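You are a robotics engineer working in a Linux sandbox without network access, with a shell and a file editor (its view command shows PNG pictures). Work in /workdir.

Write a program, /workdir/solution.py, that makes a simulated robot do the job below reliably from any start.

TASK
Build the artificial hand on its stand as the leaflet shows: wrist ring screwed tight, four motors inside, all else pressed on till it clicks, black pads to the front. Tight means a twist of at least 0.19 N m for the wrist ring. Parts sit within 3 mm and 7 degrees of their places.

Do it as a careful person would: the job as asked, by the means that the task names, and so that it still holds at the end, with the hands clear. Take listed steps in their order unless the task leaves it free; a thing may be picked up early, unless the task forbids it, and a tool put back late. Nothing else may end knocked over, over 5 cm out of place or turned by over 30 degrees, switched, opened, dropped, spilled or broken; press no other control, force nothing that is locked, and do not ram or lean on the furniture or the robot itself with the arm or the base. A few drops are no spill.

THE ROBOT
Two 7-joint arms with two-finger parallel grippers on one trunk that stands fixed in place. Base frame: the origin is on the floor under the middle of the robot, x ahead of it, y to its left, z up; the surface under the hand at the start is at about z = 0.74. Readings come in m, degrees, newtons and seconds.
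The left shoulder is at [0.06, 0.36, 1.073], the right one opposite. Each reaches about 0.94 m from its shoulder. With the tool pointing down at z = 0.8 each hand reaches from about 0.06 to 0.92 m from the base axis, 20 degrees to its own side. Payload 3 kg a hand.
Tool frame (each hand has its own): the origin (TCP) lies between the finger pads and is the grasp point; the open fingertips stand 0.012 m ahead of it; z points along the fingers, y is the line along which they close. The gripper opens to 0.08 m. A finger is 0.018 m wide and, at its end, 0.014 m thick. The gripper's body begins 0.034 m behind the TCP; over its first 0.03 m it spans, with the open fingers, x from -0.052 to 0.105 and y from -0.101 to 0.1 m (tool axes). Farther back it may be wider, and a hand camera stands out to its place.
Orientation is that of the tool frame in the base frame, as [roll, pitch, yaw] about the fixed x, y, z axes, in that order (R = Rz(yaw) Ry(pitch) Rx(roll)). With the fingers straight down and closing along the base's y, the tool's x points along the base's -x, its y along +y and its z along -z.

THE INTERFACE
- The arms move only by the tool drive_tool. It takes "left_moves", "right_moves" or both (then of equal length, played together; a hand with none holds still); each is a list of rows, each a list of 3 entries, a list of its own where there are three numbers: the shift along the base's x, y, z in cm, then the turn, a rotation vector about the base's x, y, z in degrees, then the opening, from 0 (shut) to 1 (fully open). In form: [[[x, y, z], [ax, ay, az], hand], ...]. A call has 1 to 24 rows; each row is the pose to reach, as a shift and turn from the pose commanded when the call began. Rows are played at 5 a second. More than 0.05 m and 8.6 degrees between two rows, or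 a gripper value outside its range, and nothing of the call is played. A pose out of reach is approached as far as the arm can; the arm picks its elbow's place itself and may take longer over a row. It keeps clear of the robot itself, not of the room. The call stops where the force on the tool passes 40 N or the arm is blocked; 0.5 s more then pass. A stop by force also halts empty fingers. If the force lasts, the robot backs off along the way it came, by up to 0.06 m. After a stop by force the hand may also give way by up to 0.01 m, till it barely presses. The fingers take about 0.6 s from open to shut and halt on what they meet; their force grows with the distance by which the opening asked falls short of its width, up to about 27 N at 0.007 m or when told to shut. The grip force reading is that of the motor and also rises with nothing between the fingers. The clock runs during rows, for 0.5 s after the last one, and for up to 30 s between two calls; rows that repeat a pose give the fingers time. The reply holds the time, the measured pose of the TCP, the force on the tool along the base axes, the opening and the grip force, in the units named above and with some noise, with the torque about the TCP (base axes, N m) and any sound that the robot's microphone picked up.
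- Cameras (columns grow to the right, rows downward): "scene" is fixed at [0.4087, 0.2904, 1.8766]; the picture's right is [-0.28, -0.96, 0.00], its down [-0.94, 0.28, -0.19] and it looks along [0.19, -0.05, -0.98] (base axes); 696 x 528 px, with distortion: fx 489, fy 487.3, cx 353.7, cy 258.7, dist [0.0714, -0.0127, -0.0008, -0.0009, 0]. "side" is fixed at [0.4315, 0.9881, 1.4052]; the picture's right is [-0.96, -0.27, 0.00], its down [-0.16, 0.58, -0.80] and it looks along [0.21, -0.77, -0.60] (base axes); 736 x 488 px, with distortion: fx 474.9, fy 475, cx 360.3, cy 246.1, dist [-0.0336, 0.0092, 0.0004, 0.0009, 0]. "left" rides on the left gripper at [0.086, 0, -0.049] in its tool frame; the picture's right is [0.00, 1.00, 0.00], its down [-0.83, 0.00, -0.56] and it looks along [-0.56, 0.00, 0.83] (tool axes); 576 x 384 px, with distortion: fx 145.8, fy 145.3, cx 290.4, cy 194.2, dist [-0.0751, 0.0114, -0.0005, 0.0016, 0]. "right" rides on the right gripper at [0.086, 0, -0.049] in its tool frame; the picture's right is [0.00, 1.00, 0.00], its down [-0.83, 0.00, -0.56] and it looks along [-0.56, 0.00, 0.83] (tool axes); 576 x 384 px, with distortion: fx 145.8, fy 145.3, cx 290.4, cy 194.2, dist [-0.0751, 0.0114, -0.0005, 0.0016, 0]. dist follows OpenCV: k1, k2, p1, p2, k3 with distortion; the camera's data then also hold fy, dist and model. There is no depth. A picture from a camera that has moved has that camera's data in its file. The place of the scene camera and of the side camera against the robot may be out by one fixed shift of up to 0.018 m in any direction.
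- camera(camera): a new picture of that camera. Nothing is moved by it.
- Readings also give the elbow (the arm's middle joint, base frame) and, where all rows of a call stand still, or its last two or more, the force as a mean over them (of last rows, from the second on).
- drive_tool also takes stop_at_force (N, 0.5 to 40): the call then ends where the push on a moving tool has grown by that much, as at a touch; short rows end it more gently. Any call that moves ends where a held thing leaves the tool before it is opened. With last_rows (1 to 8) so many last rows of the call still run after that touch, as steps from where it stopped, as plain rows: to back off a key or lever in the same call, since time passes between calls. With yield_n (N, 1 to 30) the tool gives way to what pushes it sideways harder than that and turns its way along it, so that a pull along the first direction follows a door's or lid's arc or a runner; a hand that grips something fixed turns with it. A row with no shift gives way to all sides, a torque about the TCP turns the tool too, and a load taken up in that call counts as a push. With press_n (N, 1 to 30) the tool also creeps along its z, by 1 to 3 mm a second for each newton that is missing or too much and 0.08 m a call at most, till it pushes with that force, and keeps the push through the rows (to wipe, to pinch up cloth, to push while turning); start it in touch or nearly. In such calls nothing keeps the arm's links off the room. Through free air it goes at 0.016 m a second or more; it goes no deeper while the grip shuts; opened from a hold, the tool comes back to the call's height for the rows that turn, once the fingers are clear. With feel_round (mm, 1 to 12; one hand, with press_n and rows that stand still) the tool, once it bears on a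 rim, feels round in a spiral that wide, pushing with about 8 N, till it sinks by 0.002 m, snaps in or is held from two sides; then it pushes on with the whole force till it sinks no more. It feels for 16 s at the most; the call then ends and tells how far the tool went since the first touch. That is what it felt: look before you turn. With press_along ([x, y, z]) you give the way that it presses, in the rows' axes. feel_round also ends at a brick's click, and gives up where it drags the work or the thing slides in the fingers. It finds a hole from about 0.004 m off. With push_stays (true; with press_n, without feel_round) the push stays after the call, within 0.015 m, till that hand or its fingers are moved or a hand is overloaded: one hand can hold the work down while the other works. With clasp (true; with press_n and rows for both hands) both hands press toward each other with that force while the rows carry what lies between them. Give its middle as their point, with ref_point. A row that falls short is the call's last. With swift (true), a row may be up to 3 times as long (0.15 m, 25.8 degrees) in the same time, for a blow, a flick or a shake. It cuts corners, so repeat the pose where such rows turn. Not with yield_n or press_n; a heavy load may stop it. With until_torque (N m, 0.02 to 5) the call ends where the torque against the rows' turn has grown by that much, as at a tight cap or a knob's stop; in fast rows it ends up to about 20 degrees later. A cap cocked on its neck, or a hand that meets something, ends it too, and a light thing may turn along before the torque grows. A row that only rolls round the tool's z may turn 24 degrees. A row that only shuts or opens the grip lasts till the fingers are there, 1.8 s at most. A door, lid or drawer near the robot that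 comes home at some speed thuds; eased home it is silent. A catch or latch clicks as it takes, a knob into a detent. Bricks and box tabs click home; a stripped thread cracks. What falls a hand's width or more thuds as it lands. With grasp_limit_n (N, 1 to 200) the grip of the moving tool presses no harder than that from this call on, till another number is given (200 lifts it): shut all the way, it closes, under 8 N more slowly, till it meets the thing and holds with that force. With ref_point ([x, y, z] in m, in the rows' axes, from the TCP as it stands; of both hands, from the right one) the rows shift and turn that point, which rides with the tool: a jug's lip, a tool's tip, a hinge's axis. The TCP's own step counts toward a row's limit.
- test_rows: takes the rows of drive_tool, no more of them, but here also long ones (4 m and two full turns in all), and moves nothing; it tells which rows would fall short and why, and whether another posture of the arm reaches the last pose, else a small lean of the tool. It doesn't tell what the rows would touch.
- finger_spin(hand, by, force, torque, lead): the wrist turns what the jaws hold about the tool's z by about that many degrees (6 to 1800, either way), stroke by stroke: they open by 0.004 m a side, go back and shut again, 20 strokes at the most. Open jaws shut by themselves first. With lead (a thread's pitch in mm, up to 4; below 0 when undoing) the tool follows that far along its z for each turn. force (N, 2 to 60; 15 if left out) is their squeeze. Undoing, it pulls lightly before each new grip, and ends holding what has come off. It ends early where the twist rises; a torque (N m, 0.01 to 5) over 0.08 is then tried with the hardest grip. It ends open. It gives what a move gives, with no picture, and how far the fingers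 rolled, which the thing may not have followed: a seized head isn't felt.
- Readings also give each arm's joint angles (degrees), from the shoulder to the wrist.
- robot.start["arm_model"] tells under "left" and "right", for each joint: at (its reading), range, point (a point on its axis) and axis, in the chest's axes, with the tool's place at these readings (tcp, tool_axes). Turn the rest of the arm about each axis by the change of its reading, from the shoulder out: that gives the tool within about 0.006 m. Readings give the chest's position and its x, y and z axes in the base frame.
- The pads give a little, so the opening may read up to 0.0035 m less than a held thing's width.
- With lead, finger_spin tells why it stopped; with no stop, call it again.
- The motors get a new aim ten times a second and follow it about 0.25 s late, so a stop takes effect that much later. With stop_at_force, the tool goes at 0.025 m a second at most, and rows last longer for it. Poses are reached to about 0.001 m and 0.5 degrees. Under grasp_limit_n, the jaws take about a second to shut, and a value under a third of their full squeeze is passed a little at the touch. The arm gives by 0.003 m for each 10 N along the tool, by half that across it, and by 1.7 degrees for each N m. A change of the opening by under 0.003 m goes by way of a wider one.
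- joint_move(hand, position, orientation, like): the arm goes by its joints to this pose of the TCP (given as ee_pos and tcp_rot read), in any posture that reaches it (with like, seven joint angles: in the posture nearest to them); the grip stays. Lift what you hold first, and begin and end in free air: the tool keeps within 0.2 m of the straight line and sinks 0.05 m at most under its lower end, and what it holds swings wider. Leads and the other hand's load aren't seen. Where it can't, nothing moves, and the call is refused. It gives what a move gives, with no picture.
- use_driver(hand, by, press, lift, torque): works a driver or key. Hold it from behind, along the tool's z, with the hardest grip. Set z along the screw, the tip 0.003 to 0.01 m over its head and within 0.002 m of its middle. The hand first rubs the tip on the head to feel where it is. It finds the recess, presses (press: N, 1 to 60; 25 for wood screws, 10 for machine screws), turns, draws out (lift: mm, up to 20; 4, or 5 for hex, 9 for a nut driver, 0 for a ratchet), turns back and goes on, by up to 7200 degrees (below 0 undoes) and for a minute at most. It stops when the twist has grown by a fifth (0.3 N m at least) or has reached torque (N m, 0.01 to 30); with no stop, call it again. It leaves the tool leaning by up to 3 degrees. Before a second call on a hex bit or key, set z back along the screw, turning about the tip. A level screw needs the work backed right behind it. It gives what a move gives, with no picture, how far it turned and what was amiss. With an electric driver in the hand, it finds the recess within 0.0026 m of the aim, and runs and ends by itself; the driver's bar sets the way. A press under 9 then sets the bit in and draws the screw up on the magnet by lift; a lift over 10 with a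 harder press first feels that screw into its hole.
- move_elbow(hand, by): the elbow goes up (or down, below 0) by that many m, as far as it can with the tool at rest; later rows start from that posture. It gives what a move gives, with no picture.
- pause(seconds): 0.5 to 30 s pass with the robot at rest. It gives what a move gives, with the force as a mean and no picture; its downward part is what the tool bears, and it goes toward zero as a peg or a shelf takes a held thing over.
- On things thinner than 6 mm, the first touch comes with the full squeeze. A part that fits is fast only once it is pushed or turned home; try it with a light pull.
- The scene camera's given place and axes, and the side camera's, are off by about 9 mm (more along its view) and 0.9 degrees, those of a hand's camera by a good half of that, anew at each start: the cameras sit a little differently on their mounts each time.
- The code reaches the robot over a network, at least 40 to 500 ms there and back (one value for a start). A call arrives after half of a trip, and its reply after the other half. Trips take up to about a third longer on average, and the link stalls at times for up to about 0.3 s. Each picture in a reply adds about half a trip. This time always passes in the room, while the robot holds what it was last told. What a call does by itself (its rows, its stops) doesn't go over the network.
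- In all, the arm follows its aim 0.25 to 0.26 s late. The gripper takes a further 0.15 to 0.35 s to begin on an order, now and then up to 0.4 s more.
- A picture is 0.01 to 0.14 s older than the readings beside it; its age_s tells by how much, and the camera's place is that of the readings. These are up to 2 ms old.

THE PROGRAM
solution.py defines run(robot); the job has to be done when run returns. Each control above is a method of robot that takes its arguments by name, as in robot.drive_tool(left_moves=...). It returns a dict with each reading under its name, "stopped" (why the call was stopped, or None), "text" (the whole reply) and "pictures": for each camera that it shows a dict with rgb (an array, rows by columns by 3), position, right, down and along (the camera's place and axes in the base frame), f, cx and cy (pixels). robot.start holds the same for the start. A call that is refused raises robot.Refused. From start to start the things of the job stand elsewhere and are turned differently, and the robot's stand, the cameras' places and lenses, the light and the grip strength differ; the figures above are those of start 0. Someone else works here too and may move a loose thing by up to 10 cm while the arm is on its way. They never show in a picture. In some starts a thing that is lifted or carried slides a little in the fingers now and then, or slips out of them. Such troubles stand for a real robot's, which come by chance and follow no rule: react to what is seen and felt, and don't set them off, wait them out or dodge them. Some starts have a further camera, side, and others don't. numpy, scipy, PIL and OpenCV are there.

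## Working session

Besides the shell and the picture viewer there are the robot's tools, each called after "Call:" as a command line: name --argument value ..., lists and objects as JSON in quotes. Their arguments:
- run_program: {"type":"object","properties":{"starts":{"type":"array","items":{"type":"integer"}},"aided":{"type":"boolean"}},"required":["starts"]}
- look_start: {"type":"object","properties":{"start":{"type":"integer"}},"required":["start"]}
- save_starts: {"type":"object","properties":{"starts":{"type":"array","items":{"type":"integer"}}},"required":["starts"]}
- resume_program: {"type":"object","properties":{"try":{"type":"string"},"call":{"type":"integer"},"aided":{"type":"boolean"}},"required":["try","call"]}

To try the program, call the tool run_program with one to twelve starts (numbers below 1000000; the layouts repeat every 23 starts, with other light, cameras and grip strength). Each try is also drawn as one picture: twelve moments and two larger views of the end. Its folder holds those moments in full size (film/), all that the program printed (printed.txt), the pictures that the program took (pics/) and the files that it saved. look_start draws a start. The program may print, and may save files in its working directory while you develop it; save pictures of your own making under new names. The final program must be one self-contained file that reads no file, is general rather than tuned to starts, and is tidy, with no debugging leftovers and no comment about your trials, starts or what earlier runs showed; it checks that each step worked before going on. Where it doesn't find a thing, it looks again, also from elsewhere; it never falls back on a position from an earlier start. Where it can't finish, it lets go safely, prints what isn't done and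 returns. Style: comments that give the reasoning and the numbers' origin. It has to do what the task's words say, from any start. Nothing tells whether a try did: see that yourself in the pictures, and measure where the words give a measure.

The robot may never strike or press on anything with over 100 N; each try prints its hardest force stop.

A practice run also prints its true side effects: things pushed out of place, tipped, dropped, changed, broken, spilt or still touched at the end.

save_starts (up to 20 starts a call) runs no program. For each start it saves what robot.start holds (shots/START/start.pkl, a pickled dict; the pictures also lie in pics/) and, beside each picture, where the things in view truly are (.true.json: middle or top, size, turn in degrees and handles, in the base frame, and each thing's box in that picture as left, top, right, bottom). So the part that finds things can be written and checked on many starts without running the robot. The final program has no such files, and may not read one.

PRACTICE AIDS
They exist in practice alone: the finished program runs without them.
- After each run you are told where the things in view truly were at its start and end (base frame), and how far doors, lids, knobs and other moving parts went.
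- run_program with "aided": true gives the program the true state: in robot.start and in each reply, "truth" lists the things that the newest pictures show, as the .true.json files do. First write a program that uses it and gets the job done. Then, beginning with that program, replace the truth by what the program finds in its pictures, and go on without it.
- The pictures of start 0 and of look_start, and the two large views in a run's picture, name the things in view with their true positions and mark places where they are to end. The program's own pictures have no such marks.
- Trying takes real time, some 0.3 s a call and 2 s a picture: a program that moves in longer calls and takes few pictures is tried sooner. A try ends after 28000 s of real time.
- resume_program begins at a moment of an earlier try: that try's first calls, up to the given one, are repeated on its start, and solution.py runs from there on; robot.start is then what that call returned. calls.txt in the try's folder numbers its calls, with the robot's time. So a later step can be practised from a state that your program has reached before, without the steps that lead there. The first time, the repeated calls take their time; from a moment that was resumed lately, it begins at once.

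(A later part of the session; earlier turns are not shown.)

```bash
cd /workdir; cat src/50_finding* src/55_scene*
```

```text
# ------------------------------------------------------------------------------------------
# Finding things by their colours
# ------------------------------------------------------------------------------------------

# Mean and spread of (lightness, warmth, greenness), all counted from the table's colour in the same
# camera, which takes out the light and the colour cast. The spreads are two to three standard deviations.
COLOURS = {
    'table': ((0, 0.01, 0), (0.7, 0.11, 0.08)),
    'wood': ((0, 0.87, 0.03), (0.8, 0.22, 0.08)),
    'white': ((0.3, 0.39, -0.02), (0.7, 0.16, 0.1)),
    'steel': ((0.2, 0.4, -0.02), (0.85, 0.17, 0.1)),
    'dark': ((-0.6, 0.26, -0.03), (0.65, 0.12, 0.1)),
    'black': ((-1.25, 0.34, -0.03), (0.85, 0.35, 0.2)),
    'mirror': ((-0.5, 0.3, 0), (0.9, 0.7, 0.2)),
    'blue': ((-0.5, -1.15, 0.02), (1.2, 0.75, 0.25)),
    'yellow': ((-0.2, 1.45, 0.38), (1.0, 0.75, 0.25)),
    'gold': ((-0.3, 1.6, 0.33), (1.0, 0.85, 0.25)),
    'orange': ((-0.2, 1.6, -0.02), (1.0, 0.6, 0.15)),
    'any': ((0, 0, 0), (99, 99, 99))}
SIGHT = 0.36  # beyond this a finger link is under 8 pixels wide

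ORIGIN = np.array([0.2, -0.8])  # the maps cover what the arms can reach, and a margin
EXTENT = np.array([1.0, 1.8])
CELL = 2 * MM


def colour_features(rgb):
    red, green, blue = np.moveaxis(np.log(rgb.astype(np.float32) + 8), -1, 0)
    return np.stack([(red + green + blue) / 3, red - blue, green - (red + blue) / 2], -1)


def grid(cell, height):
    x, y = (np.arange(cell / 2, size, cell) + start for start, size in zip(ORIGIN, EXTENT))
    return np.stack(np.meshgrid(x, y, [height], indexing='ij'), -1)[:, :, 0]


def look_up(chart, points):
    """The values of a map under points; beyond the map, those of its border."""
    scale = np.float32(chart.shape[0] / EXTENT[0])
    i, j = (np.clip(((points[..., k] - np.float32(ORIGIN[k])) * scale).astype(np.int32), 0, chart.shape[k] - 1) for k in (0, 1))
    return chart[i, j]


def room_around(mask):
    """For each cell of a map, the distance to the nearest one outside the mask."""
    return cv2.distanceTransform(mask.astype(np.uint8), cv2.DIST_L2, 5) * (EXTENT[0] / mask.shape[0])


def learn_table_colour(camera, views):
    """The bare table fills most of what lies right under the camera over the work area."""
    cells = grid(5 * CELL, TABLE).reshape(-1, 3)
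    cells = cells[(cells[:, 0] > 0.55) & (cells[:, 0] < 0.88)]
    colours = []
    for view in views:
        index, span, seen = view.locate(cells)
        colours.append(colour_features(view.rgb.reshape(-1, 3)[index[seen & (span < 0.28)]]))
    colours = np.vstack(colours)
    camera.table_colour = np.median(colours[colours[:, 1] < np.percentile(colours[:, 1], 70)], 0)


class Evidence:
    """One picture sorted by colour, with how well each pixel is accounted for so far (0 to 1)."""

    def __init__(self, view):
        self.view = view
        features = colour_features(cv2.GaussianBlur(view.rgb.astype(np.float32), (3, 3), 0.6))
        features = (features - view.camera.table_colour).reshape(-1, 3).T.astype(np.float32)
        self.fits = np.empty((len(COLOURS), features.shape[1]), np.float16)
        for k, (mean, spread) in enumerate(COLOURS.values()):
            self.fits[k] = np.exp(-0.5 * sum(((f - m) / s) ** 2 for f, m, s in zip(features, mean, spread)) ** 2)
        mirror = list(COLOURS).index('mirror')  # a motor's can also takes on the colours around it
        self.fits[mirror] = np.maximum(self.fits[mirror], np.maximum(self.fit('table'), self.fit('wood')))
        self.depth = view.camera.hand_depth(view.width).ravel().copy()
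        self.background = self.known = None

    def fit(self, material):
        return self.fits[list(COLOURS).index(material)]

    def set_background(self, beyond):
        """Table and racks account for their own colours; what lies beyond the table top may have any."""
        pose = self.view.pose.astype(np.float32)
        rays = self.view.camera.rays.reshape(-1, 3) @ pose[:3, :3].T
        ground = pose[:3, 3] + rays * ((TABLE - pose[2, 3]) / np.minimum(rays[:, 2:], -1e-3))
        self.background = np.maximum(np.maximum(self.fit('table'), self.fit('wood')),
                                     np.where(look_up(beyond, ground), 0.8, 0.35)).astype(np.float32)
        self.known = self.background.copy()

    def account_for(self, thing):
        camera = inverse(thing.pose) @ self.view.pose
        middle = carry(inverse(camera), thing.shape.middle[None])[0]
        rays, span = self.view.camera.rays.reshape(-1, 3), np.linalg.norm(middle)
        cone = np.sqrt(1 - (thing.shape.radius / span) ** 2) if span > thing.shape.radius else -1
        near = np.flatnonzero(rays @ unit(middle).astype(np.float32) > cone)
        if len(near):
            piece, depth = thing.shape.cast(camera[:3, 3], rays[near] @ camera[:3, :3].T)
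            front = depth < self.depth[near]
            near, colour = near[front], colour_numbers(thing.shape.materials[:-1])[piece[front]]
            self.depth[near] = depth[front]
            self.known[near] = np.maximum(self.fits[colour, near], self.background[near])

    def gain(self, kind, poses, thinning=1, afresh=False):
        """For each pose of a part: the pixels that it accounts for better than before, and all that it covers."""
        points, normals, materials = (column[::thinning] for column in kind.skin)
        poses, eye = poses.astype(np.float32), self.view.pose[:3, 3].astype(np.float32)
        points = carry(poses, points.astype(np.float32))
        index, span, seen = self.view.locate(points, self.depth)
        facing = ((eye - points) * (normals.astype(np.float32) @ np.swapaxes(poses[:, :3, :3], 1, 2))).sum(-1)
        area = seen * (materials != 'any') * np.maximum(facing, 0) / (span * (span ** 2 + 0.1 ** 2))
        area *= thinning * (kind.spacing * self.view.camera.matrix[0, 0]) ** 2
        better = self.fits[colour_numbers(materials), index] - (self.background if afresh else self.known)[index]
        return np.array([(area * better).sum(1), area @ np.where(materials == 'mirror', 0.2, 1)])


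def colour_numbers(materials):
    return np.array([list(COLOURS).index(material) for material in materials])


def chart_bare_table(evidence):
    """Maps of the cells in which some picture shows the bare table, and of those that any picture shows."""
    cells = grid(CELL, TABLE)
    bare, shown = np.zeros((2,) + cells.shape[:2])
    for item in evidence:
        window = np.ix_(*(np.abs(line - at) < SIGHT for line, at in zip((cells[:, 0, 0], cells[0, :, 1]), item.view.pose[:2, 3])))
        index, span, seen = item.view.locate(cells[window], item.depth)
        weight = (seen & (span < 1.3 * SIGHT)) / span ** 2
        bare[window] += weight * (item.fit('table')[index] > 0.5)
        shown[window] += weight
    return bare > 0.2 * shown + 1e-6, shown > 0


def nearest(evidence, point, count):
    """The pictures that show a point from nearest by."""
    ranked = []
    for k, item in enumerate(evidence):
        _, span, seen = item.view.locate(point + 12 * MM * np.r_[np.eye(3), -np.eye(3)])
        if seen.sum() >= 2 and span.mean() < SIGHT + 0.06:
            ranked.append((span.mean() / np.sqrt(seen.mean()), k))
    return [evidence[k] for _, k in sorted(ranked)[:count]]


def likely_spots(evidence, kind, area, count):
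    """Where the pictures agree that something of a part's colour is, of which nothing is known yet."""
    cell, best = 2 * CELL, 0
    inside = look_up(area, grid(cell, TABLE))
    for height in (8, 18, 30, 42):
        points = grid(cell, TABLE + height * MM)[inside]
        total, weights = np.zeros((2, len(points)))
        for item in evidence:
            near = np.flatnonzero(np.abs(points[:, 1] - item.view.pose[1, 3]) < SIGHT)
            index, span, seen = item.view.locate(points[near], item.depth)
            weight = (seen & (span < SIGHT + 0.06)) / (span ** 2 + 0.1 ** 2)
            fit = item.fit(kind.colour)[index]
            if 'black' in kind.shape.materials:
                fit = np.maximum(fit, 0.6 * item.fit('black')[index])
            total[near] += weight * (fit - item.known[index])
            weights[near] += weight
        chart = np.zeros(inside.shape)
        chart[inside] = np.maximum(total / (weights + 20), 0)  # 20 is the weight of one picture from 0.2 m
        best = np.maximum(best, ndimage.gaussian_filter(chart, kind.shape.radius / 6 / cell))
    peaks = (best == ndimage.maximum_filter(best, 2 * int(kind.shape.radius / 2 / cell) + 1)) & (best > 0.04)
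    return grid(cell, TABLE)[peaks][np.argsort(-best[peaks])[:count]]


SUPPORTS = (0, 11 * MM)  # the table; a rack or the stand's plate


def best_poses(evidence, kind, spot):
    """Tries a part near a spot in all its resting poses and headings, from coarse to fine steps.

    Gives the best pose, and the best in another way of resting if that comes close.
    """
    def poses_of(trials):
        x, y, heading, support, rest = trials.T
        return frame(place=np.c_[x, y, TABLE + support]) @ about('z', heading) @ kind.rests[rest.astype(int)]

    def ranked(trials, thinning):
        poses = poses_of(trials)
        gains = sum(item.gain(kind, poses, thinning)[0] for item in evidence)
        return trials[np.argsort(-gains)], -np.sort(-gains)

    def refined(trials):
        for level, kept in ((2, 5), (4, 2), (8, 1)):
            around = np.array(list(itertools.product(*[(-1, 0, 1)] * 3, [0], [0]))) * [step, step, turn, 0, 0] / level
            trials, gains = ranked((trials[:kept, None] + around).reshape(-1, 5), 2 if level == 2 else 1)
        return gains[0], poses_of(trials[:1])[0]

    step, turn = kind.shape.radius / 4, 30
    steps = step * np.array([(i, j) for i in range(-2, 3) for j in range(-2, 3) if i * i + j * j <= 5])
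    trials = np.array([(*(spot[:2] + aside), heading, support, rest) for aside in steps for heading in range(0, 360, turn)
                       for support in SUPPORTS for rest in range(len(kind.rests))])
    trials, gains = ranked(ranked(trials, 8)[0][:300], 2)
    if gains[0] <= 0:
        return []
    ways = list(dict.fromkeys(map(tuple, trials[:, 3:])))
    ways = ways[:3] + [way for way in ways[3:] if way[1] == 0]  # standing upright is always tried
    results = sorted((refined(trials[(trials[:, 3:] == way).all(1)]) for way in ways), key=lambda result: -result[0])
    return [pose for gain, pose in results[:2] if gain > 0.85 * results[0][0]]


def lay_flat(kind, pose):
    """The pose tipped onto the nearest face on which the part can rest, and by how many degrees."""
    downs = (kind.twins[:, None, :3, :3] @ -kind.rests[None, :, 2, :3, None]).reshape(-1, 3) @ pose[:3, :3].T
    down = downs[downs[:, 2].argmin()]
    angle = np.arccos(np.clip(-down[2], -1, 1))
    middle = carry(pose, kind.shape.middle[None])[0]
    return moved_about(pose, middle, np.r_[0, 0, 0, angle * unit(np.cross(down, [0, 0, -1]))]), np.degrees(angle)


def settle(thing, others):
    """Fits a thing to its pictures. Unless it clearly leans, it rests on a face, which pins its tilt and height.

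    Returns the share of its outline that the pictures bear out, less a fifth if it leans.
    """
    free, free_support = fit_outline(thing.shape, thing.pose, thing.views, others, spread=(6, 6, 3, 4, 4, 15))
    thing.pose, lean = lay_flat(thing.kind, free)
    on_table = thing.foot < TABLE + 1.1 * MM
    thing.pose = raised(thing.pose, (TABLE - thing.foot) * on_table)
    thing.pose, support = fit_outline(thing.shape, thing.pose, thing.views, others, reaches=(2, 1.5),
                                      spread=(3, 3, 0 if on_table else 3, 0, 0, 10))
    if lean > 4 and support < 0.8 * free_support:
        thing.pose, support = free, 0.8 * free_support
    return support


def refit(item, kind, poses, others, **options):
    """Fits a part to one picture from several first guesses, of which the first is the likeliest.

    Edges and colours count alike. Returns the best pose, and the share of its outline that is borne out.
    """
    poses, supports = map(np.array, zip(*(fit_outline(kind.shape, pose, [item.view], others, **options) for pose in poses)))
    gains, areas = item.gain(kind, poses)
    best = (supports + gains / (areas.max() + 20) + 0.08 * (np.arange(len(poses)) == 0)).argmax()
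    return poses[best], supports[best]


class Guess(Thing):
    """A thing as some pictures suggest it."""

    def __init__(self, kind, pose, evidence, others):
        super().__init__(kind, pose, [item.view for item in evidence])
        self.evidence, self.challenged = evidence, False
        self.support = settle(self, others)

    def merit(self):
        """Joins what speaks for it: the edges along its outline, and the pixels that it accounts for.

        Real parts come to 0.2 and more. A white part on the steel plate has only its edges.
        """
        gain, area = np.array([item.gain(self.kind, self.pose[None])[:, 0] for item in self.evidence]).T
        if self.support < 0.27 or (gain / (area + 40)).min() < -0.3:
            return 0
        return self.support * (gain.sum() / (area.sum() + 20) + 0.3)

    def rivals(self, kinds, others):
        """What it could be mistaken for: a part of the same size, turned by quarters or end for end."""
        for kind, flip, turn in itertools.product(kinds, (0, 180), range(0, 360, 90)):
            same = kind is self.kind and flip == turn == 0
            if not same and kind.holds and len(kind.twins) == 1 and abs(kind.shape.radius / self.shape.radius - 1) < 0.3:
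                pose = self.pose @ shift(*self.shape.middle) @ about('x', flip) @ about('z', turn) @ shift(*-kind.shape.middle)
                pose, lean = lay_flat(kind, pose)
                if lean < 20:
                    yield Guess(kind, raised(pose, self.foot - Thing(kind, pose).foot), self.evidence, others)


def find_things(evidence, wanted, known, area):
    """Finds up to `wanted[kind]` more things of each of some kinds that have the same colour.

    Each spot is tried as every kind. The best guess is taken once it has stood up to its rivals,
    and then hides what lies behind it from the other guesses.
    """
    found, kinds = [], list(wanted)

    def lacking(kind):
        return wanted[kind] - sum(thing.kind is kind for thing in found)

    for turn in range(3):
        spots = list(likely_spots(evidence, kinds[0], area, sum(map(lacking, kinds)) + 3))
        if turn == 2:  # on the stand's plate, colour may tell too little
            plate = about('z', np.arange(0, 360, 30)) @ offset(40, 0, 0)
            spots = [spot for thing in known if thing.kind.name == 'stand' and kinds[0].colour == 'white'
                     for spot in (thing.pose @ plate)[:, :3, 3]]
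        guesses = []
        for spot in spots:
            near = nearest(evidence, spot + [0, 0, 0.025], 7)
            guesses += [Guess(kind, pose, near, known + found) for kind in filter(lacking, kinds) if near
                        for pose in best_poses(near, kind, spot)]
        while True:
            guesses = [guess for guess in guesses if lacking(guess.kind) and guess.merit() > 0.12
                       and not any(overlap(guess, thing) for thing in known + found)]
            if not guesses:
                break
            best = max(guesses, key=Guess.merit)
            if not best.challenged:
                rivals = list(best.rivals(kinds, known + found))
                for guess in rivals + [best]:
                    guess.challenged = True
                guesses += rivals
                continue
            guesses.remove(best)
            merit = best.merit()
            if merit > 0.19:
                unlike = [guess.merit() for guess in guesses if overlap(guess, best) and (
                    guess.kind is not best.kind or angle_between(guess.pose, best.pose @ best.kind.twins).min() > 20)]
                best.doubtful = merit < max([0.23] + [1.15 * other for other in unlike])
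                found.append(best)
                for item in evidence:
                    item.account_for(best)
        if not any(map(lacking, kinds)):
            break
    return found


def overlap(a, b):
    points = carry(inverse(b.pose) @ a.pose, np.vstack([a.kind.skin[0], a.shape.middle]))
    return (b.shape.depth_inside(points) > 3 * MM).any()
def find_leaflet(points, bare):
    """The leaflet is the one tall thing: a leaning plane full of features, over a strip that hides the table."""
    points = points[(points[:, 2] > TABLE + 0.03) & (look_up(room_around(~bare), points) < 0.12)]
    best, random = [], np.random.default_rng(0)
    for _ in range(600 * (len(points) >= 3)):
        a, b, c = random.choice(points, 3, replace=False)
        normal = unit(np.cross(b - a, c - a))
        on_plane = points[np.abs((points - a) @ normal) < 4 * MM]
        if 0.25 < abs(normal[2]) < 0.75 and len(on_plane) > len(best):
            best = on_plane
    if len(best) < 20:
        raise Trouble('the leaflet was not found')
    middle = np.median(best, 0)
    normal = np.linalg.svd(best - best.mean(0))[2][2]
    normal *= np.sign(normal[2])
    lean = normal[2] / np.hypot(*normal[:2])  # how far it goes back for each metre of height
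    pose = shift(*best.mean(0)[:2], TABLE) @ about('z', np.degrees(np.arctan2(-normal[1], -normal[0])))
    pose = pose @ shift(-lean * (best[:, 2].mean() - TABLE), 0, 0)
    along = carry(inverse(pose), middle[None])[0, 1] + np.arange(0, 0.45, CELL)[:, None] * [-1, 1]
    ends = [line[np.argmax(look_up(bare, carry(pose, np.c_[0 * line + 0.012, line, 0 * line])) | (line == line[-1]))]
            for line in along.T]
    height = 300  # mm; its top is out of the hand cameras' sight, and the scene camera shows it lower
    corners = [(x, y / MM + np.sign(y) * 4, z) for y in ends for x, z in ((-3, 0), (lean * height - 3, height), (250, 0))]
    return Thing(Kind('leaflet', Shape([('any', corners)]), rests=np.eye(4)[None]), pose)


@functools.lru_cache(maxsize=100)
def roof(shape, pose_bytes):
    """The heights of a thing's top in cells of 1 mm, and the window of the map that they fill."""
    pose = np.frombuffer(pose_bytes).reshape(4, 4)
    corners = (carry(pose, shape.corners)[:, :2] - ORIGIN) / MM
    first, last = np.clip([corners.min(0), corners.max(0) + 1], [[0], [1]], [EXTENT / MM - 1, EXTENT / MM]).astype(int)
    x, y = np.meshgrid(*(start + (np.arange(a, b) + 0.5) * MM for start, a, b in zip(ORIGIN, first, last)), indexing='ij')
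    far = 100  # rays from this high are as good as parallel
    eye, ground = (carry(inverse(pose), points) for points in (
        np.array([[x.mean(), y.mean(), TABLE + far]]), np.stack([x, y, 0 * x + TABLE], -1).reshape(-1, 3)))
    heights = TABLE + far * (1 - np.minimum(shape.cast(eye[0], ground - eye)[1], 1))
    return (slice(first[0], last[0]), slice(first[1], last[1])), heights.reshape(x.shape)


def height_map(floor, things):
    heights = cv2.resize(floor, None, fx=CELL / MM, fy=CELL / MM, interpolation=cv2.INTER_NEAREST)
    for thing in things:
        window, top = roof(thing.shape, thing.pose.tobytes())
        heights[window] = np.maximum(heights[window], top)
    return heights


class Scene:
    """What is known of the table: its maps, and the things on it."""

    def __init__(self):
        self.things = []
        self.floor = np.full(grid(CELL, 0).shape[:2], TABLE, np.float32)
        self.beyond = self.top = None  # maps of what lies beyond the table's top, and of that top

    def of_kind(self, name):
        return [thing for thing in self.things if thing.kind.name == name]

    @property
    def loose(self):
        return [thing for thing in self.things if thing.kind.holds and not thing.built]

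    def others(self, thing):
        return [other for other in self.things if other is not thing]

    def missing(self):
        lacking = {kind: kind.count - len(self.of_kind(name)) for name, kind in KINDS.items()}
        return {kind: count for kind, count in lacking.items() if count}

    def evidence(self, views, left_out=None):
        items = [Evidence(view) for view in views]
        for item in items:
            item.set_background(self.beyond)
            for thing in self.others(left_out):
                item.account_for(thing)
        return items

    def take_stock(self, cameras, views):
        """Calibrates the cameras, maps the table and finds the things, all from one round of pictures."""
        points = calibrate_on_features(cameras, views)
        for camera in cameras:
            learn_table_colour(camera, [view for view in views if view.camera is camera])
        bare = chart_bare_table([Evidence(view) for view in views])[0]
        # Where a disc wider than the stand fits without showing the table, there is floor or furniture.
        self.beyond = room_around(room_around(~bare) <= 0.066) < 0.07
        self.things = [find_leaflet(points, bare)]
        self.search(views)
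        self.calibrate(cameras)
        self.things = [thing for thing in self.things if not (thing.doubtful and thing.kind.holds)]
        self.chart_floor(self.search(views))

    def calibrate(self, cameras):
        things = [thing for thing in self.things if thing.views]
        calibrate_on_things(cameras, things)
        for thing in things:
            settle(thing, self.others(thing))

    def chart_floor(self, evidence):
        """Maps the low clutter. Racks are 12 mm high, and their pegs 21 mm."""
        bare, shown = chart_bare_table(evidence)
        flat = np.full_like(self.floor, TABLE)
        shown &= room_around(height_map(flat, self.things)[::2, ::2] < TABLE + MM) > 4 * MM
        bare = bare[tuple(ndimage.distance_transform_edt(~shown, return_distances=False, return_indices=True))]
        bare = room_around(room_around(~bare) <= 6 * MM) > 6 * MM  # thinner marks are shadows
        labels = ndimage.label(bare)[0]
        table = cv2.convexHull(np.argwhere(labels == np.bincount(labels[labels > 0]).argmax())[:, ::-1].astype(np.int32))
        self.top = cv2.fillConvexPoly(np.zeros(bare.shape, np.uint8), table, 1).astype(bool)
        clutter = ~bare & (room_around(self.top) > 8 * MM)
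        self.floor = (flat + 12 * MM * clutter + 9 * MM * (room_around(clutter) > 15 * MM)).astype(np.float32)

    def search(self, views):
        """Looks in fresh pictures for whatever is missing; large things first, as they could hold small ones."""
        evidence = self.evidence(views)
        for _, kinds in itertools.groupby(KINDS.values(), lambda kind: kind.colour):
            wanted = {kind: self.missing().get(kind, 0) for kind in kinds}
            if any(wanted.values()):
                self.things += find_things(evidence, wanted, self.things, ~self.beyond)
        return evidence

    def face_stand(self, stand):
        """The stand is round but for its peg and its label, so its front is where the label's outline fits."""
        poses = stand.pose @ about('z', np.arange(0, 360, 4))
        stand.pose = max((fit_outline(Shape([LABEL]), pose, stand.views, self.things, (0,) * 6, (2,)) for pose in poses),
                         key=lambda result: result[1])[0]
        stand.doubtful = False
        settle(stand, self.others(stand))

    def drop_moved(self, views):
        """Forgets the loose parts in whose place a picture shows the bare table, and returns them."""
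        evidence, moved = self.evidence(views), []
        for thing in self.loose:
            gain, area = np.array([item.gain(thing.kind, thing.pose[None], afresh=True)[:, 0] for item in evidence]).T
            if (gain / (area + 40)).min() < -0.35:
                self.things.remove(thing)
                moved.append(thing)
        return moved
```

```bash
cd /workdir; cat src/60_planning*
```

```text
# ------------------------------------------------------------------------------------------
# Planning. Everything is treated as solid down to the table, so that where the hand fits, it
# can also come and go straight from above.
# ------------------------------------------------------------------------------------------

# Margins in mm round the fingers and round the rest of the hand, and what it costs to have no more.
GRADES = ((1, 1, 5), (2, 2, 2), (4, 4, 0.7), (4, 12, 0))
FULL_STRETCH = 0.716
NO_WAY_ON = 40  # the cost of setting a part down where it can't go straight to its place from


class Room:
    """The heights of all that the hand must keep clear of."""

    def __init__(self, floor, things):
        self.maps = [height_map(floor, things)]

    def widened(self, margin):
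        """The map with everything wider by `margin` mm; squares and crosses by turns come close to a disc."""
        while len(self.maps) <= margin:
            kernel = cv2.getStructuringElement((cv2.MORPH_CROSS, cv2.MORPH_RECT)[len(self.maps) % 2], (3, 3))
            self.maps.append(cv2.dilate(self.maps[-1], kernel))
        return self.maps[margin]

    def coarse(self):
        return cv2.dilate(self.widened(12)[::8, ::8].copy(), cv2.getStructuringElement(cv2.MORPH_ELLIPSE, (13, 13)))

    def lift(self, tools, points, margin):
        """By how much each tool pose is too low for points that ride with it."""
        points = carry(tools.astype(np.float32), points.astype(np.float32))
        return (look_up(self.widened(margin), points) - points[..., 2]).max(-1)

    def forearm_lift(self, arm, joints):
        """The same for the forearm and the wrist, which are about 60 mm in radius."""
        _, points, axes = arm.chain(joints)
        spine = points[:, 3, None] + np.linspace(0.3, 1, 7)[:, None] * (points[:, 5] - points[:, 3])[:, None]
        spine = np.concatenate([spine, points[:, 6, None], points[:, 5, None] + [[-0.04], [0.04]] * axes[:, 5, None]], 1)
        return (look_up(self.coarse, spine) + 0.06 - spine[..., 2]).max(1)

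    def rate(self, tools, widths, spans):
        """The cost of gripping or letting go at each tool pose (endless: no room), and how wide to open."""
        costs, openings, alive = np.full(len(tools), np.inf), np.zeros(len(tools)), np.arange(len(tools))
        for fingers, body, cost in GRADES:
            # Fingers that lean sideways need more room to come down past the part.
            opening = np.minimum(spans + 2 * (fingers + 2) * MM + 0.05 * np.abs(tools[:, 2, 1]), WIDEST)
            for gap in (opening, widths):
                alive = alive[self.lift(tools[alive], finger_points(gap[alive]), fingers) < -2 * MM]
            alive = alive[self.lift(tools[alive], BODY, body) < -(2 + body / 2) * MM]
            costs[alive], openings[alive] = cost, opening[alive]
        return costs, openings

    def reach_costs(self, arm, tools):
        """The cost for an arm to work at each tool pose; it must also be able to rise from there."""
        costs = np.full(len(tools), np.inf)
        stretch = np.maximum(arm.stretch(tools), arm.stretch(raised(tools, 0.045)) - 2 * MM)
        near = np.flatnonzero(stretch < FULL_STRETCH)
        if len(near):
            joints, reached = arm.solve(tools[near])
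            reached &= self.forearm_lift(arm, joints) < 0
            roll = (joints[:, 6] - arm.limits[6].mean()) / np.ptp(arm.limits[6]) * 2
            cost = (np.maximum(stretch[near] - 0.69, 0) / 0.02) ** 2 + 0.3 * roll ** 2 + 2 * roll ** 12
            costs[near[reached]] = cost[reached]
        return costs

    def route(self, arm, goal, load=None):
        """Tool poses that lead to a goal over everything. `load` are points of the part in the hand.

        A part is carried low and over the table, so that it comes to no harm if it slips out.
        """
        start, turn, routes = arm.pose, arm.turn_to(goal), []
        points = np.vstack([BODY, finger_points(arm.width), finger_points(max(arm.opening, arm.width))]
                           + ([] if load is None else [load]))
        for bow in (0, 0.07, 0.14, 0.21):  # towards the robot, round what is tall or far
            count = len(blend(start, goal, turn, count=int((distance(start, goal) + 2.5 * bow) / 0.035) + 1))
            fine = np.concatenate([start[None], blend(start, goal, turn, count=4 * count)])
            nearest_x = min(start[0, 3], goal[0, 3], 0.4 if load is None else 0.58)
            fine[:, 0, 3] = np.maximum(fine[:, 0, 3] - bow * np.sin(np.linspace(0, np.pi, len(fine))), nearest_x)
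            if load is not None:
                fine[:, 2, 3] = min(start[2, 3], goal[2, 3])
            elif distance(start, goal) > 0.06:  # over any loose part, also one that was moved unseen
                fine[:, 2, 3] = np.maximum(fine[:, 2, 3], TABLE + 0.095)
            needed = fine[:, 2, 3] + np.maximum(self.lift(fine, points, 12) + 10 * MM, 0)
            rows, heights = fine[::4], ndimage.maximum_filter1d(needed, 7)[::4]
            heights[[0, -1]] = np.maximum(heights[[0, -1]], [start[2, 3], goal[2, 3]])
            apart = np.abs(np.arange(count + 1) - np.arange(count + 1)[:, None])
            for _ in range(2):
                heights = np.minimum(np.maximum.accumulate(heights), np.maximum.accumulate(heights[::-1])[::-1])
                rows[:, 2, 3] = heights = (heights - 0.025 * apart).max(1)
                joints, reached = arm.solve(rows, 20 * MM)  # the arm makes up for so much by swinging its elbow
                heights = heights + np.maximum(self.forearm_lift(arm, joints), 0)
            if (reached[2:].all() or reached[-1] and bow > 0.2) and arm.stretch(rows[2:]).max(initial=0) < FULL_STRETCH + 2 * MM:
                routes.append((count + 200 * rows[:, 2, 3].max(), rows))
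                if rows[:, 2, 3].max() < max(start[2, 3], goal[2, 3]) + 0.06:
                    break
        if not routes:
            raise Trouble(f'the {arm.side} arm has no way there')
        rows = min(routes, key=lambda route: route[0])[1]
        # The arm lags behind its aim and would cut the corners, so it is given a row's rest at both.
        up = [blend(start, rows[0], step=0.025), rows[:1]] if distance(start, rows[0]) > 4 * MM else []
        down = [rows[-1:], blend(rows[-1], goal, step=0.025)] if distance(rows[-1], goal) > 1 * MM else []
        return np.concatenate(up + [rows[1:]] + down)


class Move:
    """A part's way from where it is to a goal, in one hand."""

    def __init__(self, thing, arm, grip, twin, goal, openings, cost):
        self.thing, self.arm, self.grip, self.twin, self.goal, self.cost = thing, arm, grip, twin, goal, cost
        self.pick_opening, self.put_opening = openings
        grips = thing.kind.grips
        self.width, self.span = grips.widths[grip], grips.spans[grip]
        self.held = inverse(grips.poses[grip])  # the part in the tool frame

    @property
    def pick(self):
        return self.thing.pose @ self.twin @ self.thing.kind.grips.poses[self.grip]

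    @property
    def put(self):
        return self.goal @ inverse(self.held)


class Planner:
    def __init__(self, scene, arms):
        self.scene, self.arms = scene, arms
        self.working = None  # the arm that is out over the table
        self.shunned = []  # spots where setting a part down went wrong

    def room(self, *left_out):
        return Room(self.scene.floor, [thing for thing in self.scene.things if thing not in left_out])

    def rate(self, room, kind, poses, wanted=True, steepest=STEEPEST):
        """Costs by arm, pose of the part and grip, and the openings that go with them."""
        tools = poses[:, None] @ kind.grips.poses
        lean = np.degrees(np.arccos(np.clip(-tools[..., 2, 2], -1, 1)))
        near = np.any([arm.stretch(tools) < FULL_STRETCH for arm in self.arms], 0)
        tried = np.nonzero((lean < steepest + 1) & near & wanted)
        space, openings = np.full(lean.shape, np.inf), np.zeros(lean.shape)
        space[tried], openings[tried] = room.rate(tools[tried], kind.grips.widths[tried[1]], kind.grips.spans[tried[1]])
        free, costs = np.isfinite(space), np.full((len(self.arms),) + lean.shape, np.inf)
        for cost, arm in zip(costs, self.arms):
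            cost[free] = space[free] + (lean[free] / 35) ** 2 + room.reach_costs(arm, tools[free])
        return costs, openings

    def picks(self, thing, room, wanted=True):
        """Costs of picking a thing up. What is like a failed attempt comes last."""
        poses = thing.pose @ thing.kind.twins
        costs, openings = self.rate(room, thing.kind, poses, wanted)
        for arm, tool in thing.failures:
            costs[self.arms.index(arm)] += 4 * (angle_between(poses[:, None] @ thing.kind.grips.poses, tool) < 25)
        return costs, openings

    def fits(self, kind, place, room):
        """Costs of putting a part into its place. The ring is spun about the tool's axis; else 30 degrees of lean press well."""
        return self.rate(room, kind, place @ kind.twins, steepest=0 if kind.name == 'wrist ring' else 30)

    def join(self, thing, picks, puts, goals):
        """The cheapest move out of ways to pick a thing up and ways to put it down; None if there is none."""
        change = np.array([0.5 * (arm is not self.working) for arm in self.arms])
        totals = picks[0].min(1) + puts[0].min(1) + thing.kind.grips.costs + change[:, None]
        arm, grip = np.unravel_index(totals.argmin(), totals.shape)
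        if np.isinf(totals[arm, grip]):
            return None
        twin, goal = picks[0][arm, :, grip].argmin(), puts[0][arm, :, grip].argmin()
        return Move(thing, self.arms[arm], grip, thing.kind.twins[twin], goals[goal],
                    (picks[1][twin, grip], puts[1][goal, grip]), totals[arm, grip])

    def direct(self, thing, place):
        room = self.room(thing)
        fits = self.fits(thing.kind, place, room)
        return self.join(thing, self.picks(thing, room, np.isfinite(fits[0]).any((0, 1))), fits, place @ thing.kind.twins)

    def spots(self, thing, room, place):
        """Free places for a part, well inside the table and clear of the growing hand; the handiest first."""
        cells = grid(10 * CELL, TABLE).reshape(-1, 3)
        space = look_up(room_around(room.widened(0)[::2, ::2] < TABLE + MM), cells) - thing.shape.radius / 1.3
        to_place = np.linalg.norm((cells - place[:3, 3])[:, :2], axis=1)
        costs = to_place + 0.3 * np.linalg.norm((cells - thing.middle)[:, :2], axis=1) + 4 * np.maximum(0.05 - space, 0)
        costs[(space < 0.012) | (to_place < 0.13) | (look_up(room_around(self.scene.top), cells) < 0.05)] = np.inf
        costs[np.min([arm.stretch(frame(DOWN[:3, :3], cells)) for arm in self.arms], 0) > FULL_STRETCH] = np.inf
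        for spot in self.shunned:
            costs += 0.3 * (np.linalg.norm((cells - spot)[:, :2], axis=1) < 0.06)
        while np.isfinite(costs.min()):
            spot = cells[costs.argmin()]
            costs[np.linalg.norm(cells - spot, axis=1) < 0.035] = np.inf
            yield spot

    def staging(self, thing, place, later, picks=None):
        """A move that sets a part down where it can go to its place from, or is at least nearer to standing.

        `later` are the things that will be in the way when its turn comes.
        """
        kind, room, then = thing.kind, self.room(thing), Room(self.scene.floor, later)
        picks = picks or self.picks(thing, room)
        fits, best = self.fits(kind, place, then)[0].min(1), None
        for rest, turns in kind.landings:
            # Of the grips that suit both the part as it is and this way of resting, the best few for each arm.
            tools = shift(*ORIGIN, TABLE) @ rest @ kind.grips.poses
            costs = picks[0].min(1) + kind.grips.costs + (np.degrees(np.arccos(-tools[:, 2, 2].clip(-1, 1))) / 35) ** 2
            costs += room.rate(tools, kind.grips.widths, kind.grips.spans)[0]
            costs[:, tools[:, 2, 2] > -np.cos(np.radians(STEEPEST + 1))] = np.inf
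            wanted = (np.isfinite(costs) & (costs <= np.sort(costs)[:, 11:12])).any(0)
            good = 0
            for spot in itertools.islice(self.spots(thing, room, place), 40 * wanted.any()):
                goals = shift(*spot) @ ANY_TURN @ rest
                puts = self.rate(room, kind, goals, wanted)
                if self.join(thing, picks, puts, goals) is None:
                    continue
                onward = np.full(len(goals), NO_WAY_ON + 10.0 * turns)
                if turns == 0:
                    costs = self.rate(then, kind, goals, np.isfinite(fits).any(0))[0] + (fits + kind.grips.costs)[:, None]
                    costs = costs.min((0, 2))
                    onward = np.minimum(onward, costs.min() if kind.twins is ANY_TURN else costs)
                move = self.join(thing, picks, (puts[0] + onward[:, None], puts[1]), goals)
                best = move if best is None or move.cost < best.cost - 0.3 else best
                good += turns > 0 or onward.min() < NO_WAY_ON
                if good == 4:
                    break
            if best:
                return best
        return None

    def viewpoints(self, point, count, back, height):
        """Arms and tool poses from which the hand cameras see a point from different sides.

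        The camera is `back` from it and at least `height` above it.
        """
        room, headings, views = self.room(), np.repeat(np.arange(0, 360, 20), 2), []
        tools = np.array([tool_pose(point + [0, 0, height], heading, tilt) for heading, tilt in zip(headings, itertools.cycle((0, 20)))])
        tools[:, :3, 3] -= tools[:, :3, :3] @ [0.086, 0, -0.049] + back * about('z', headings)[:, :3, 0]  # the camera's place
        lifts = np.maximum(room.lift(tools, np.vstack([BODY, finger_points(WIDEST)]), 12) + 14 * MM, 0)
        tools[:, 2, 3] += lifts
        costs = np.array([room.reach_costs(arm, tools) + 25 * lifts + (arm is not self.working) for arm in self.arms])
        for _ in range(count):
            arm, k = np.unravel_index(costs.argmin(), costs.shape)
            if np.isfinite(costs[arm, k]):
                views.append((self.arms[arm] is not self.working, self.arms[arm].solve(tools[k:k + 1])[0][0, 6], self.arms[arm], tools[k]))
                costs += 8 * np.maximum(1 - np.abs(wrap(headings - headings[k])) * count / 360, 0)
                costs[:, k] = np.inf
        return [view[2:] for view in sorted(views, key=lambda view: view[:2])]
```

```bash
cd /workdir; cat src/70_job*
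```

```text
# ------------------------------------------------------------------------------------------
# Looking and moving
# ------------------------------------------------------------------------------------------

# Tool poses (x, y, heading, tilt) from which the hand cameras see every place within reach from
# several sides: a near row and a far row looking away from the robot, and a row looking back.
SURVEY = {
    'right': [(0.60, -0.31, -20, 0), (0.60, -0.13, 20, 0), (0.60, 0.05, -20, 0), (0.70, 0.02, -85, -10),
              (0.74, -0.13, -25, 5), (0.74, -0.31, 25, 5),
              (0.76, -0.31, 100, -10), (0.79, -0.26, 160, -20), (0.79, -0.06, 190, -20)],
    'left': [(0.60, 0.62, 20, 0), (0.60, 0.44, -20, 0), (0.60, 0.26, 20, 0), (0.60, 0.10, -20, 0), (0.72, 0.03, 60, -5),
             (0.74, 0.13, 10, 5), (0.74, 0.28, -25, 5), (0.74, 0.44, 25, 5), (0.74, 0.62, -25, 5), (0.76, 0.62, -130, -15),
             (0.79, 0.44, -175, -20), (0.79, 0.26, -160, -20), (0.79, 0.08, -190, -20), (0.77, 0.22, -90, -5)]}
SURVEY_HEIGHT = TABLE + 0.135  # the fingertips pass 48 mm over the tallest part


class Worker:
    """Moves the arms about, one at a time, and keeps the scene up to date."""

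    def __init__(self, robot):
        self.link = Link(robot)
        self.arms = [Arm(self.link, side) for side in ('left', 'right')]
        self.cameras = {arm: Camera(arm) for arm in self.arms}
        self.scene = Scene()
        self.planner = Planner(self.scene, self.arms)
        self.out = list(self.arms)  # the arms that aren't parked
        self.move = None  # the move whose part is in the hand
        self.lost = []  # where parts were last known to be before they went missing

    def check(self, reply):
        """Raises Trouble if a call was cut short, or if the part is no longer in the hand."""
        move = self.move
        if move and move.arm.width < max(move.width - 6 * MM, move.width / 2):
            self.lost.append(np.r_[move.arm.pose[:2, 3], TABLE + 0.02])
            self.move = None
            raise Trouble(f'the {move.thing.kind.name} slipped out')
        if reply['stopped']:
            raise Trouble(reply['stopped'])

    def travel(self, arm, goal, settle=2):
        for other in [other for other in self.out if other is not arm]:
            self.park(other)
        self.out, self.planner.working = [arm], arm
        self.follow(arm, goal, settle)

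    def follow(self, arm, goal, settle):
        load = self.move and carry(self.move.held, self.move.thing.shape.wire(5 * MM))
        self.check(arm.play(self.planner.room().route(arm, goal, load), settle))
        if distance(arm.pose, goal) > 10 * MM or angle_between(arm.pose, goal) > 4:
            raise Trouble(f'the {arm.side} arm fell short')

    def park(self, arm):
        """Beside the table, where the hand is out of the other arm's way."""
        self.follow(arm, tool_pose((0.38, np.sign(arm.shoulder[1]) * 0.48, 1.05), 0), 0)
        self.out.remove(arm)

    def pictures(self, viewpoints):
        views = []
        for arm, tool in viewpoints:
            arm.opening = WIDEST
            try:
                self.travel(arm, tool)
                views.append(self.cameras[arm].shoot())
            except Trouble as trouble:
                print(f'A picture is left out: {trouble}')
        return views

    def survey(self, aside=0):
        room, viewpoints = self.planner.room(), []
        for arm in self.arms[::-1]:
            tools = np.array([tool_pose((x, y + aside, SURVEY_HEIGHT), *turn) for x, y, *turn in SURVEY[arm.side]])
            tools[:, 2, 3] += np.maximum(room.lift(tools, np.vstack([BODY, finger_points(WIDEST)]), 12) + 14 * MM, 0)
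            viewpoints += [(arm, tool) for tool in tools]
        return self.pictures(viewpoints)

    def look_at(self, point, count, back=0.1, height=0.08):
        return self.pictures(self.planner.viewpoints(point, count, back, height))

    def notice(self, views):
        self.lost += [thing.middle for thing in self.scene.drop_moved(views)]

    def take_stock(self):
        """Finds the stand and all the parts, and takes a closer look at the stand."""
        cameras = list(self.cameras.values())
        for aside in (0, 0.04, -0.04):
            try:
                views = self.survey(aside)
                self.scene.take_stock(cameras, views)
            except Trouble as trouble:
                print(f'Looking again: {trouble}')
            if self.scene.of_kind('stand'):
                break
        else:
            raise Trouble('the stand was not found')
        self.notice(views)
        stand, = self.scene.of_kind('stand')
        close = self.look_at(stand.middle, 4, 0.14, 0.07)
        stand.views += close
        self.scene.face_stand(stand)
        self.scene.calibrate(cameras)
        self.notice(close)
        self.scene.search(close)  # from low down, what stands on its plate shows against the table
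        self.find_missing()
        return stand

    def find_missing(self):
        """Looks for missing parts near where they were lost, then everywhere."""
        while self.lost:
            spot = self.lost.pop()
            for back, height in ((0.1, 0.13), (0.2, 0.13)):
                if self.scene.missing():
                    self.search(self.look_at(spot, 4, back, height))
        for aside in (0.04, -0.04):
            if self.scene.missing():
                self.search(self.survey(aside))
        self.lost.clear()
        self.inspect()

    def search(self, views):
        self.notice(views)
        self.scene.search(views)

    def inspect(self):
        """Whatever could be taken for something else, or be turned another way, is found anew from close by."""
        doubtful = sorted((thing for thing in self.scene.loose if thing.doubtful), key=lambda thing: thing.middle[1])
        if doubtful:
            views = [view for thing in doubtful for view in self.look_at(thing.middle, 3, 0.09, 0.06)]
            self.scene.things = [thing for thing in self.scene.things if thing not in doubtful]
            self.scene.search(views + list({id(view): view for thing in doubtful for view in thing.views}.values()))
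            for thing in self.scene.things:
                thing.doubtful = False


# ------------------------------------------------------------------------------------------
# Handling the parts
# ------------------------------------------------------------------------------------------

TOUCH = 3  # N; the force reading is noisy by about half a newton
STRAIGHT_DOWN = [0, 0, -1]


class Builder(Worker):
    def pick(self, move):
        """Takes the part up, unless a close look shows it so far off that the move must be planned anew."""
        arm, thing, planned = move.arm, move.thing, move.pick
        thing.failures.append((arm, planned))
        hover = max(thing.top + 0.024 - planned[2, 3], 0.025)  # the fingertips' corners reach 15 mm past the TCP
        arm.opening = move.pick_opening
        self.travel(arm, raised(planned, hover))
        self.confirm(thing, self.cameras[arm].shoot())
        if distance(planned, move.pick) > 3 * MM or angle_between(planned, move.pick) > 6:
            thing.failures.pop()
            return False
        arm.go(raised(move.pick, hover - 0.008))
        arm.go(move.pick, 0.005, stop_at_force=TOUCH + 1)
        blocked = arm.pose[2, 3] > move.pick[2, 3] + 3 * MM
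        if not blocked:
            arm.set_fingers(0)
        if blocked or abs(arm.width - move.width) > 4 * MM:
            arm.set_fingers(move.pick_opening)
            arm.go(raised(arm.pose, hover), 0.02)
            self.lose(thing)
            raise Trouble(f'the fingers did not close on the {thing.kind.name} as meant')
        x, _, z = (inverse(arm.pose) @ move.pick)[:3, 3]  # the arm's own error; along y the fingers centre the part
        move.held = shift(x, 0, z) @ move.held
        self.scene.things.remove(thing)
        self.move = move
        self.check(arm.go(raised(arm.pose, 0.026), 0.013))  # clear of a rack's pegs
        return True

    def lose(self, thing):
        if thing in self.scene.things:
            self.scene.things.remove(thing)
            self.lost.append(thing.middle)

    def confirm(self, thing, view):
        """Checks in a close picture that a part is still where it was, and corrects its pose."""
        item, = self.scene.evidence([view], thing)
        steps = itertools.product(*[np.arange(-12, 13, 3) * MM] * 2, [0], [0], [0], np.radians([-15, 0, 15]))
        poses = np.array([moved_about(thing.pose, thing.middle, np.array(step)) for step in steps])
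        poses = np.r_[thing.pose[None], poses[np.argsort(-item.gain(thing.kind, poses, 2)[0])[:5]]]
        pose, support = refit(item, thing.kind, poses, self.scene.others(thing), reaches=(4, 3, 2, 2),
                              spread=(3, 3, 0, 0, 0, 6))
        thing.pose = min(pose @ thing.kind.twins, key=lambda twin: angle_between(twin, thing.pose))
        self.notice([view])
        if support < 0.25 or thing not in self.scene.things:
            self.lose(thing)
            raise Trouble(f'the {thing.kind.name} is not where it was')

    def regard_held(self):
        """Finds how far the part has slid between the pads.

        One picture can't tell a slide down from one sideways, so it is taken to have followed its weight.
        """
        move = self.move
        item, = self.scene.evidence([self.cameras[move.arm].shoot()])
        tool = item.view.tool
        slides = np.array([0, -6, -3, 3, 6, 9, 12, 15])[:, None] * MM * unit(tool[2, :3] * [-1, 0, -1])
        pose, _ = refit(item, move.thing.kind, tool @ frame(place=slides) @ move.held, self.scene.things,
                        axes=tool[:3, :3], spread=(0.3, 0.5, 0.7, 0.3, 0.3, 0.3), reaches=(3, 2, 2))
        move.held = inverse(tool) @ pose

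    def has_room(self, move):
        """Whether the hand can still bring the part to its goal as it holds it now."""
        room = self.planner.room()
        costs, openings = room.rate(move.put[None], np.array([move.width]), np.array([move.span]))
        return np.isfinite(costs + room.reach_costs(move.arm, move.put[None]))[0]

    def let_go(self, rise):
        """Opens, rises clear and enters the part in the scene at its goal."""
        move, self.move = self.move, None
        move.thing.pose, move.thing.failures, move.thing.views = move.goal, [], []
        self.scene.things.append(move.thing)
        move.arm.set_fingers(move.put_opening)
        move.arm.go(raised(move.arm.pose, rise), 0.015)

    def set_down(self):
        move = self.move
        arm, planned = move.arm, move.held
        self.planner.shunned.append(move.goal[:3, 3])
        self.travel(arm, raised(move.put, 0.025))
        self.regard_held()
        if not self.has_room(move):
            move.held = planned
        arm.go(raised(move.put, 0.012))
        reply = arm.go(raised(move.put, -4 * MM), 0.003, stop_at_force=TOUCH - 1)
        self.check({**reply, 'stopped': None})
        arm.go(raised(arm.pose, max(arm.push - 1, 0) * 0.3 * MM))  # the arm gives 0.3 mm for each newton
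        self.let_go(max(move.thing.shape.radius, 0.03))
        self.planner.shunned.pop()
        if lay_flat(move.thing.kind, move.goal)[1] > 1:  # it was let go leaning
            self.lose(move.thing)

    def lower_onto(self, step):
        """Brings the part over its place and down till it touches. Returns the tool's pose once it is home."""
        move = self.move
        arm, planned = move.arm, move.put
        self.travel(arm, raised(move.put, step.depth + 0.011))
        self.regard_held()
        if (distance(move.put, planned) > 3 * MM or angle_between(move.put, planned) > 4) and not self.has_room(move):
            raise Trouble(f'the {step.kind.name} has shifted too far in the fingers')
        home = move.put
        self.check(arm.go(raised(home, step.depth + 0.004)))
        self.check({**arm.go(raised(home, -1 * MM), 0.004, stop_at_force=TOUCH), 'stopped': None})
        return home

    def press(self, force, **options):
        self.check({**self.move.arm.stay(4, press_n=force, press_along=STRAIGHT_DOWN, **options), 'stopped': None})

    def press_on(self, step):
        """Puts the part in the hand into its place; all but the motors click in there, at about 8 N."""
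        arm, latches = self.move.arm, step.kind.name != 'motor'
        for _ in range(3):
            self.link.sound = None
            home = self.lower_onto(step)
            if arm.pose[2, 3] > home[2, 3] + 4 * MM:
                self.press(5, feel_round=4)
            if arm.pose[2, 3] < home[2, 3] + 5 * MM and np.linalg.norm((arm.pose - home)[:2, 3]) < 6 * MM:
                for force in (10, 16, 22) if latches else (4,):
                    if self.link.sound != 'snap':
                        self.press(force)
                if self.link.sound == 'snap' if latches else abs(arm.pose[2, 3] - home[2, 3]) < 2.5 * MM:
                    return self.let_go(0.03)
            self.check(arm.go(raised(arm.pose, home[2, 3] + step.depth + 0.008 - arm.pose[2, 3]), 0.008))
        raise Trouble(f'the {step.kind.name} did not go home')

    def screw_on(self, step):
        """Sets the ring on the thread, which begins 15 mm above its place, and spins it tight."""
        move = self.move
        arm = move.arm
        home = self.lower_onto(step)
        if arm.pose[2, 3] > home[2, 3] + 10 * MM:
            self.press(4, feel_round=3)
        if arm.pose[2, 3] > home[2, 3] + 17 * MM:
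            self.check(arm.go(raised(arm.pose, home[2, 3] + step.depth + 0.008 - arm.pose[2, 3]), 0.008))
            raise Trouble('the wrist ring did not find the thread')
        for _ in range(4):  # 0.3 N m leaves a good margin over the 0.19 that is asked for
            reply = self.link.call('finger_spin', hand=arm.side, by=1500, lead=2, torque=0.3, force=15)
            if reply['stopped']:
                break
        move.put_opening = 0.07
        self.let_go(0.05)
        views = self.look_at(move.thing.middle, 2, 0.11, 0.06)
        pose = max((fit_outline(RING, raised(move.goal, height * MM), views, self.scene.others(move.thing), (1, 1, 3, 1, 1, 0))
                    for height in range(0, 16, 3)), key=lambda result: result[1])[0]
        if 'twist' not in str(reply['stopped']) or distance(pose, move.goal) > 2 * MM:
            move.thing.pose = pose
            raise Trouble('the wrist ring is not tight')

    def put_aside(self, place):
        """After trouble: sets the part in the hand down on a free spot."""
        move = self.move
        picks = np.full((len(self.arms), 1, len(move.thing.kind.grips.costs)), np.inf)
        picks[self.arms.index(move.arm), 0, move.grip] = 0
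        move.thing.pose = move.arm.pose @ move.held
        other = self.planner.staging(move.thing, place, self.scene.things, (picks, np.zeros(picks.shape[1:])))
        if other is None:
            raise Trouble(f'there is no place to set the {move.thing.kind.name} down')
        move.goal, move.put_opening, failures = other.goal, other.put_opening, move.thing.failures
        self.set_down()
        move.thing.failures = failures


class Job(Builder):
    def __init__(self, robot):
        super().__init__(robot)
        self.steps, self.done = leaflet_steps(range(4)), 0
        self.origin = None  # the palm's frame on the stand

    def run(self):
        stand = self.take_stock()
        self.origin = stand.pose @ PALM_ON_STAND
        # Far fingers first: the hand leans towards its shoulder, over the places that are still free.
        shoulder = min((arm.shoulder for arm in self.arms), key=lambda point: np.linalg.norm(point - stand.middle))
        self.steps = leaflet_steps(range(4)[::-1 if (stand.middle - shoulder) @ stand.pose[:3, 0] > 0 else 1])
        for step in self.steps:
            self.carry_out(step)
            self.done += 1

    def carry_out(self, step):
        """Works at a step till it is done. After trouble it clears the hand, looks again and plans anew."""
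        place, troubles = self.origin @ step.place, 0
        for _ in range(40):
            try:
                if self.move:
                    self.put_aside(place)
                if self.lost or not self.candidates(step):
                    self.find_missing()
                move, final = self.next_move(step, place)
                if not self.pick(move):
                    continue
                if not final:
                    self.set_down()
                    continue
                (self.screw_on if step.kind.name == 'wrist ring' else self.press_on)(step)
                move.thing.built = True
                return
            except Trouble as trouble:
                print(f'{step.kind.name}: {trouble}')
                troubles += 1
                if troubles == 7:
                    break
        raise Trouble(f'the {step.kind.name} could not be fitted')

    def candidates(self, step):
        return [thing for thing in self.scene.loose if thing.kind is step.kind]

    def outlook(self, kind):
        """The place of a kind's last part, and the fixed and built things that will stand about by then."""
        last = max(k for k, step in enumerate(self.steps) if step.kind is kind)
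        coming = [Thing(step.kind, self.origin @ step.place) for step in self.steps[self.done:last]]
        return self.origin @ self.steps[last].place, coming + [thing for thing in self.scene.things if thing not in self.scene.loose]

    def in_the_way(self, thing):
        """Whether a part must be moved now: the spinning fingers would hit it, or the built hand will shut it in."""
        if self.done == 0 and thing.kind.name != 'wrist ring':
            points = carry(inverse(self.origin) @ thing.pose, thing.kind.skin[0])
            if ((np.linalg.norm(points[:, :2], axis=1) < 0.062) & (points[:, 2] > -0.03)).any():
                return True
        if thing.cleared is not thing.pose:
            picks = self.planner.picks(thing, Room(self.scene.floor, self.outlook(thing.kind)[1]))[0]
            if (picks.min(1) + thing.kind.grips.costs).min() > 5:
                return True
            thing.cleared = thing.pose
        return False

    def next_move(self, step, place):
        """The move to make next, and whether it ends in the step's place."""
        for thing in sorted(self.scene.loose, key=lambda thing: -thing.top):
            if thing.kind is not step.kind and self.in_the_way(thing):
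                move = self.staging(thing) or self.unblocking([thing])
                if move:
                    return move, False
                thing.cleared = thing.pose
        things = self.candidates(step)
        if not things:
            raise Trouble('none is to be found')
        moves = list(filter(None, (self.planner.direct(thing, place) for thing in things)))
        if moves:
            return min(moves, key=lambda move: move.cost), True
        moves = filter(None, (self.planner.staging(thing, place, self.scene.others(thing)) for thing in things))
        moves = [move for move in moves if move.cost < NO_WAY_ON or not move.thing.upright]
        move = min(moves, key=lambda move: move.cost) if moves else self.unblocking(things, place)
        if move is None:
            raise Trouble('no way to grip it was found')
        return move, False

    def staging(self, thing):
        return self.planner.staging(thing, *self.outlook(thing.kind))

    def unblocking(self, things, place=None):
        """A move of a neighbour that keeps the hand from some parts, or from a place."""
        def gap(other):
            return min(np.linalg.norm((other.middle - point)[:2]) for point in points)

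        def helps(other):
            if place is not None and np.isinf(self.planner.fits(things[0].kind, place, self.planner.room(*things))[0].min()):
                return np.isfinite(self.planner.fits(things[0].kind, place, self.planner.room(*things, other))[0].min())
            return any(np.isfinite(self.planner.picks(thing, self.planner.room(thing, other))[0].min()) for thing in things)

        points = [thing.middle for thing in things] + ([] if place is None else [place[:3, 3]])
        near = [other for other in self.scene.loose if other not in things and gap(other) < 0.16]
        return next(filter(None, map(self.staging, sorted(near, key=lambda other: (not helps(other), gap(other))))), None)

    def finish(self):
        """Puts down whatever is still in the hand, and takes both hands away."""
        try:
            if self.move:
                self.put_aside(self.origin)
        except Trouble as trouble:
            print(f'Letting go where the part is: {trouble}')
        try:
            if self.move:
                arm = self.move.arm
                arm.go(raised(arm.pose, TABLE + 0.015 - arm.pose[2, 3]), 0.005, stop_at_force=TOUCH)
                self.let_go(0.05)
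            for arm in list(self.out):
                self.park(arm)
        except Trouble as trouble:
            print(f'The hands could not be taken away: {trouble}')


def run(robot):
    job = Job(robot)
    try:
        job.run()
    except Trouble as trouble:
        print(f'Giving up: {trouble}')
    job.finish()
    left = [step.kind.name for step in job.steps[job.done:]]
    print('Not done: ' + ', '.join(left) if left else 'The hand is built.')
```

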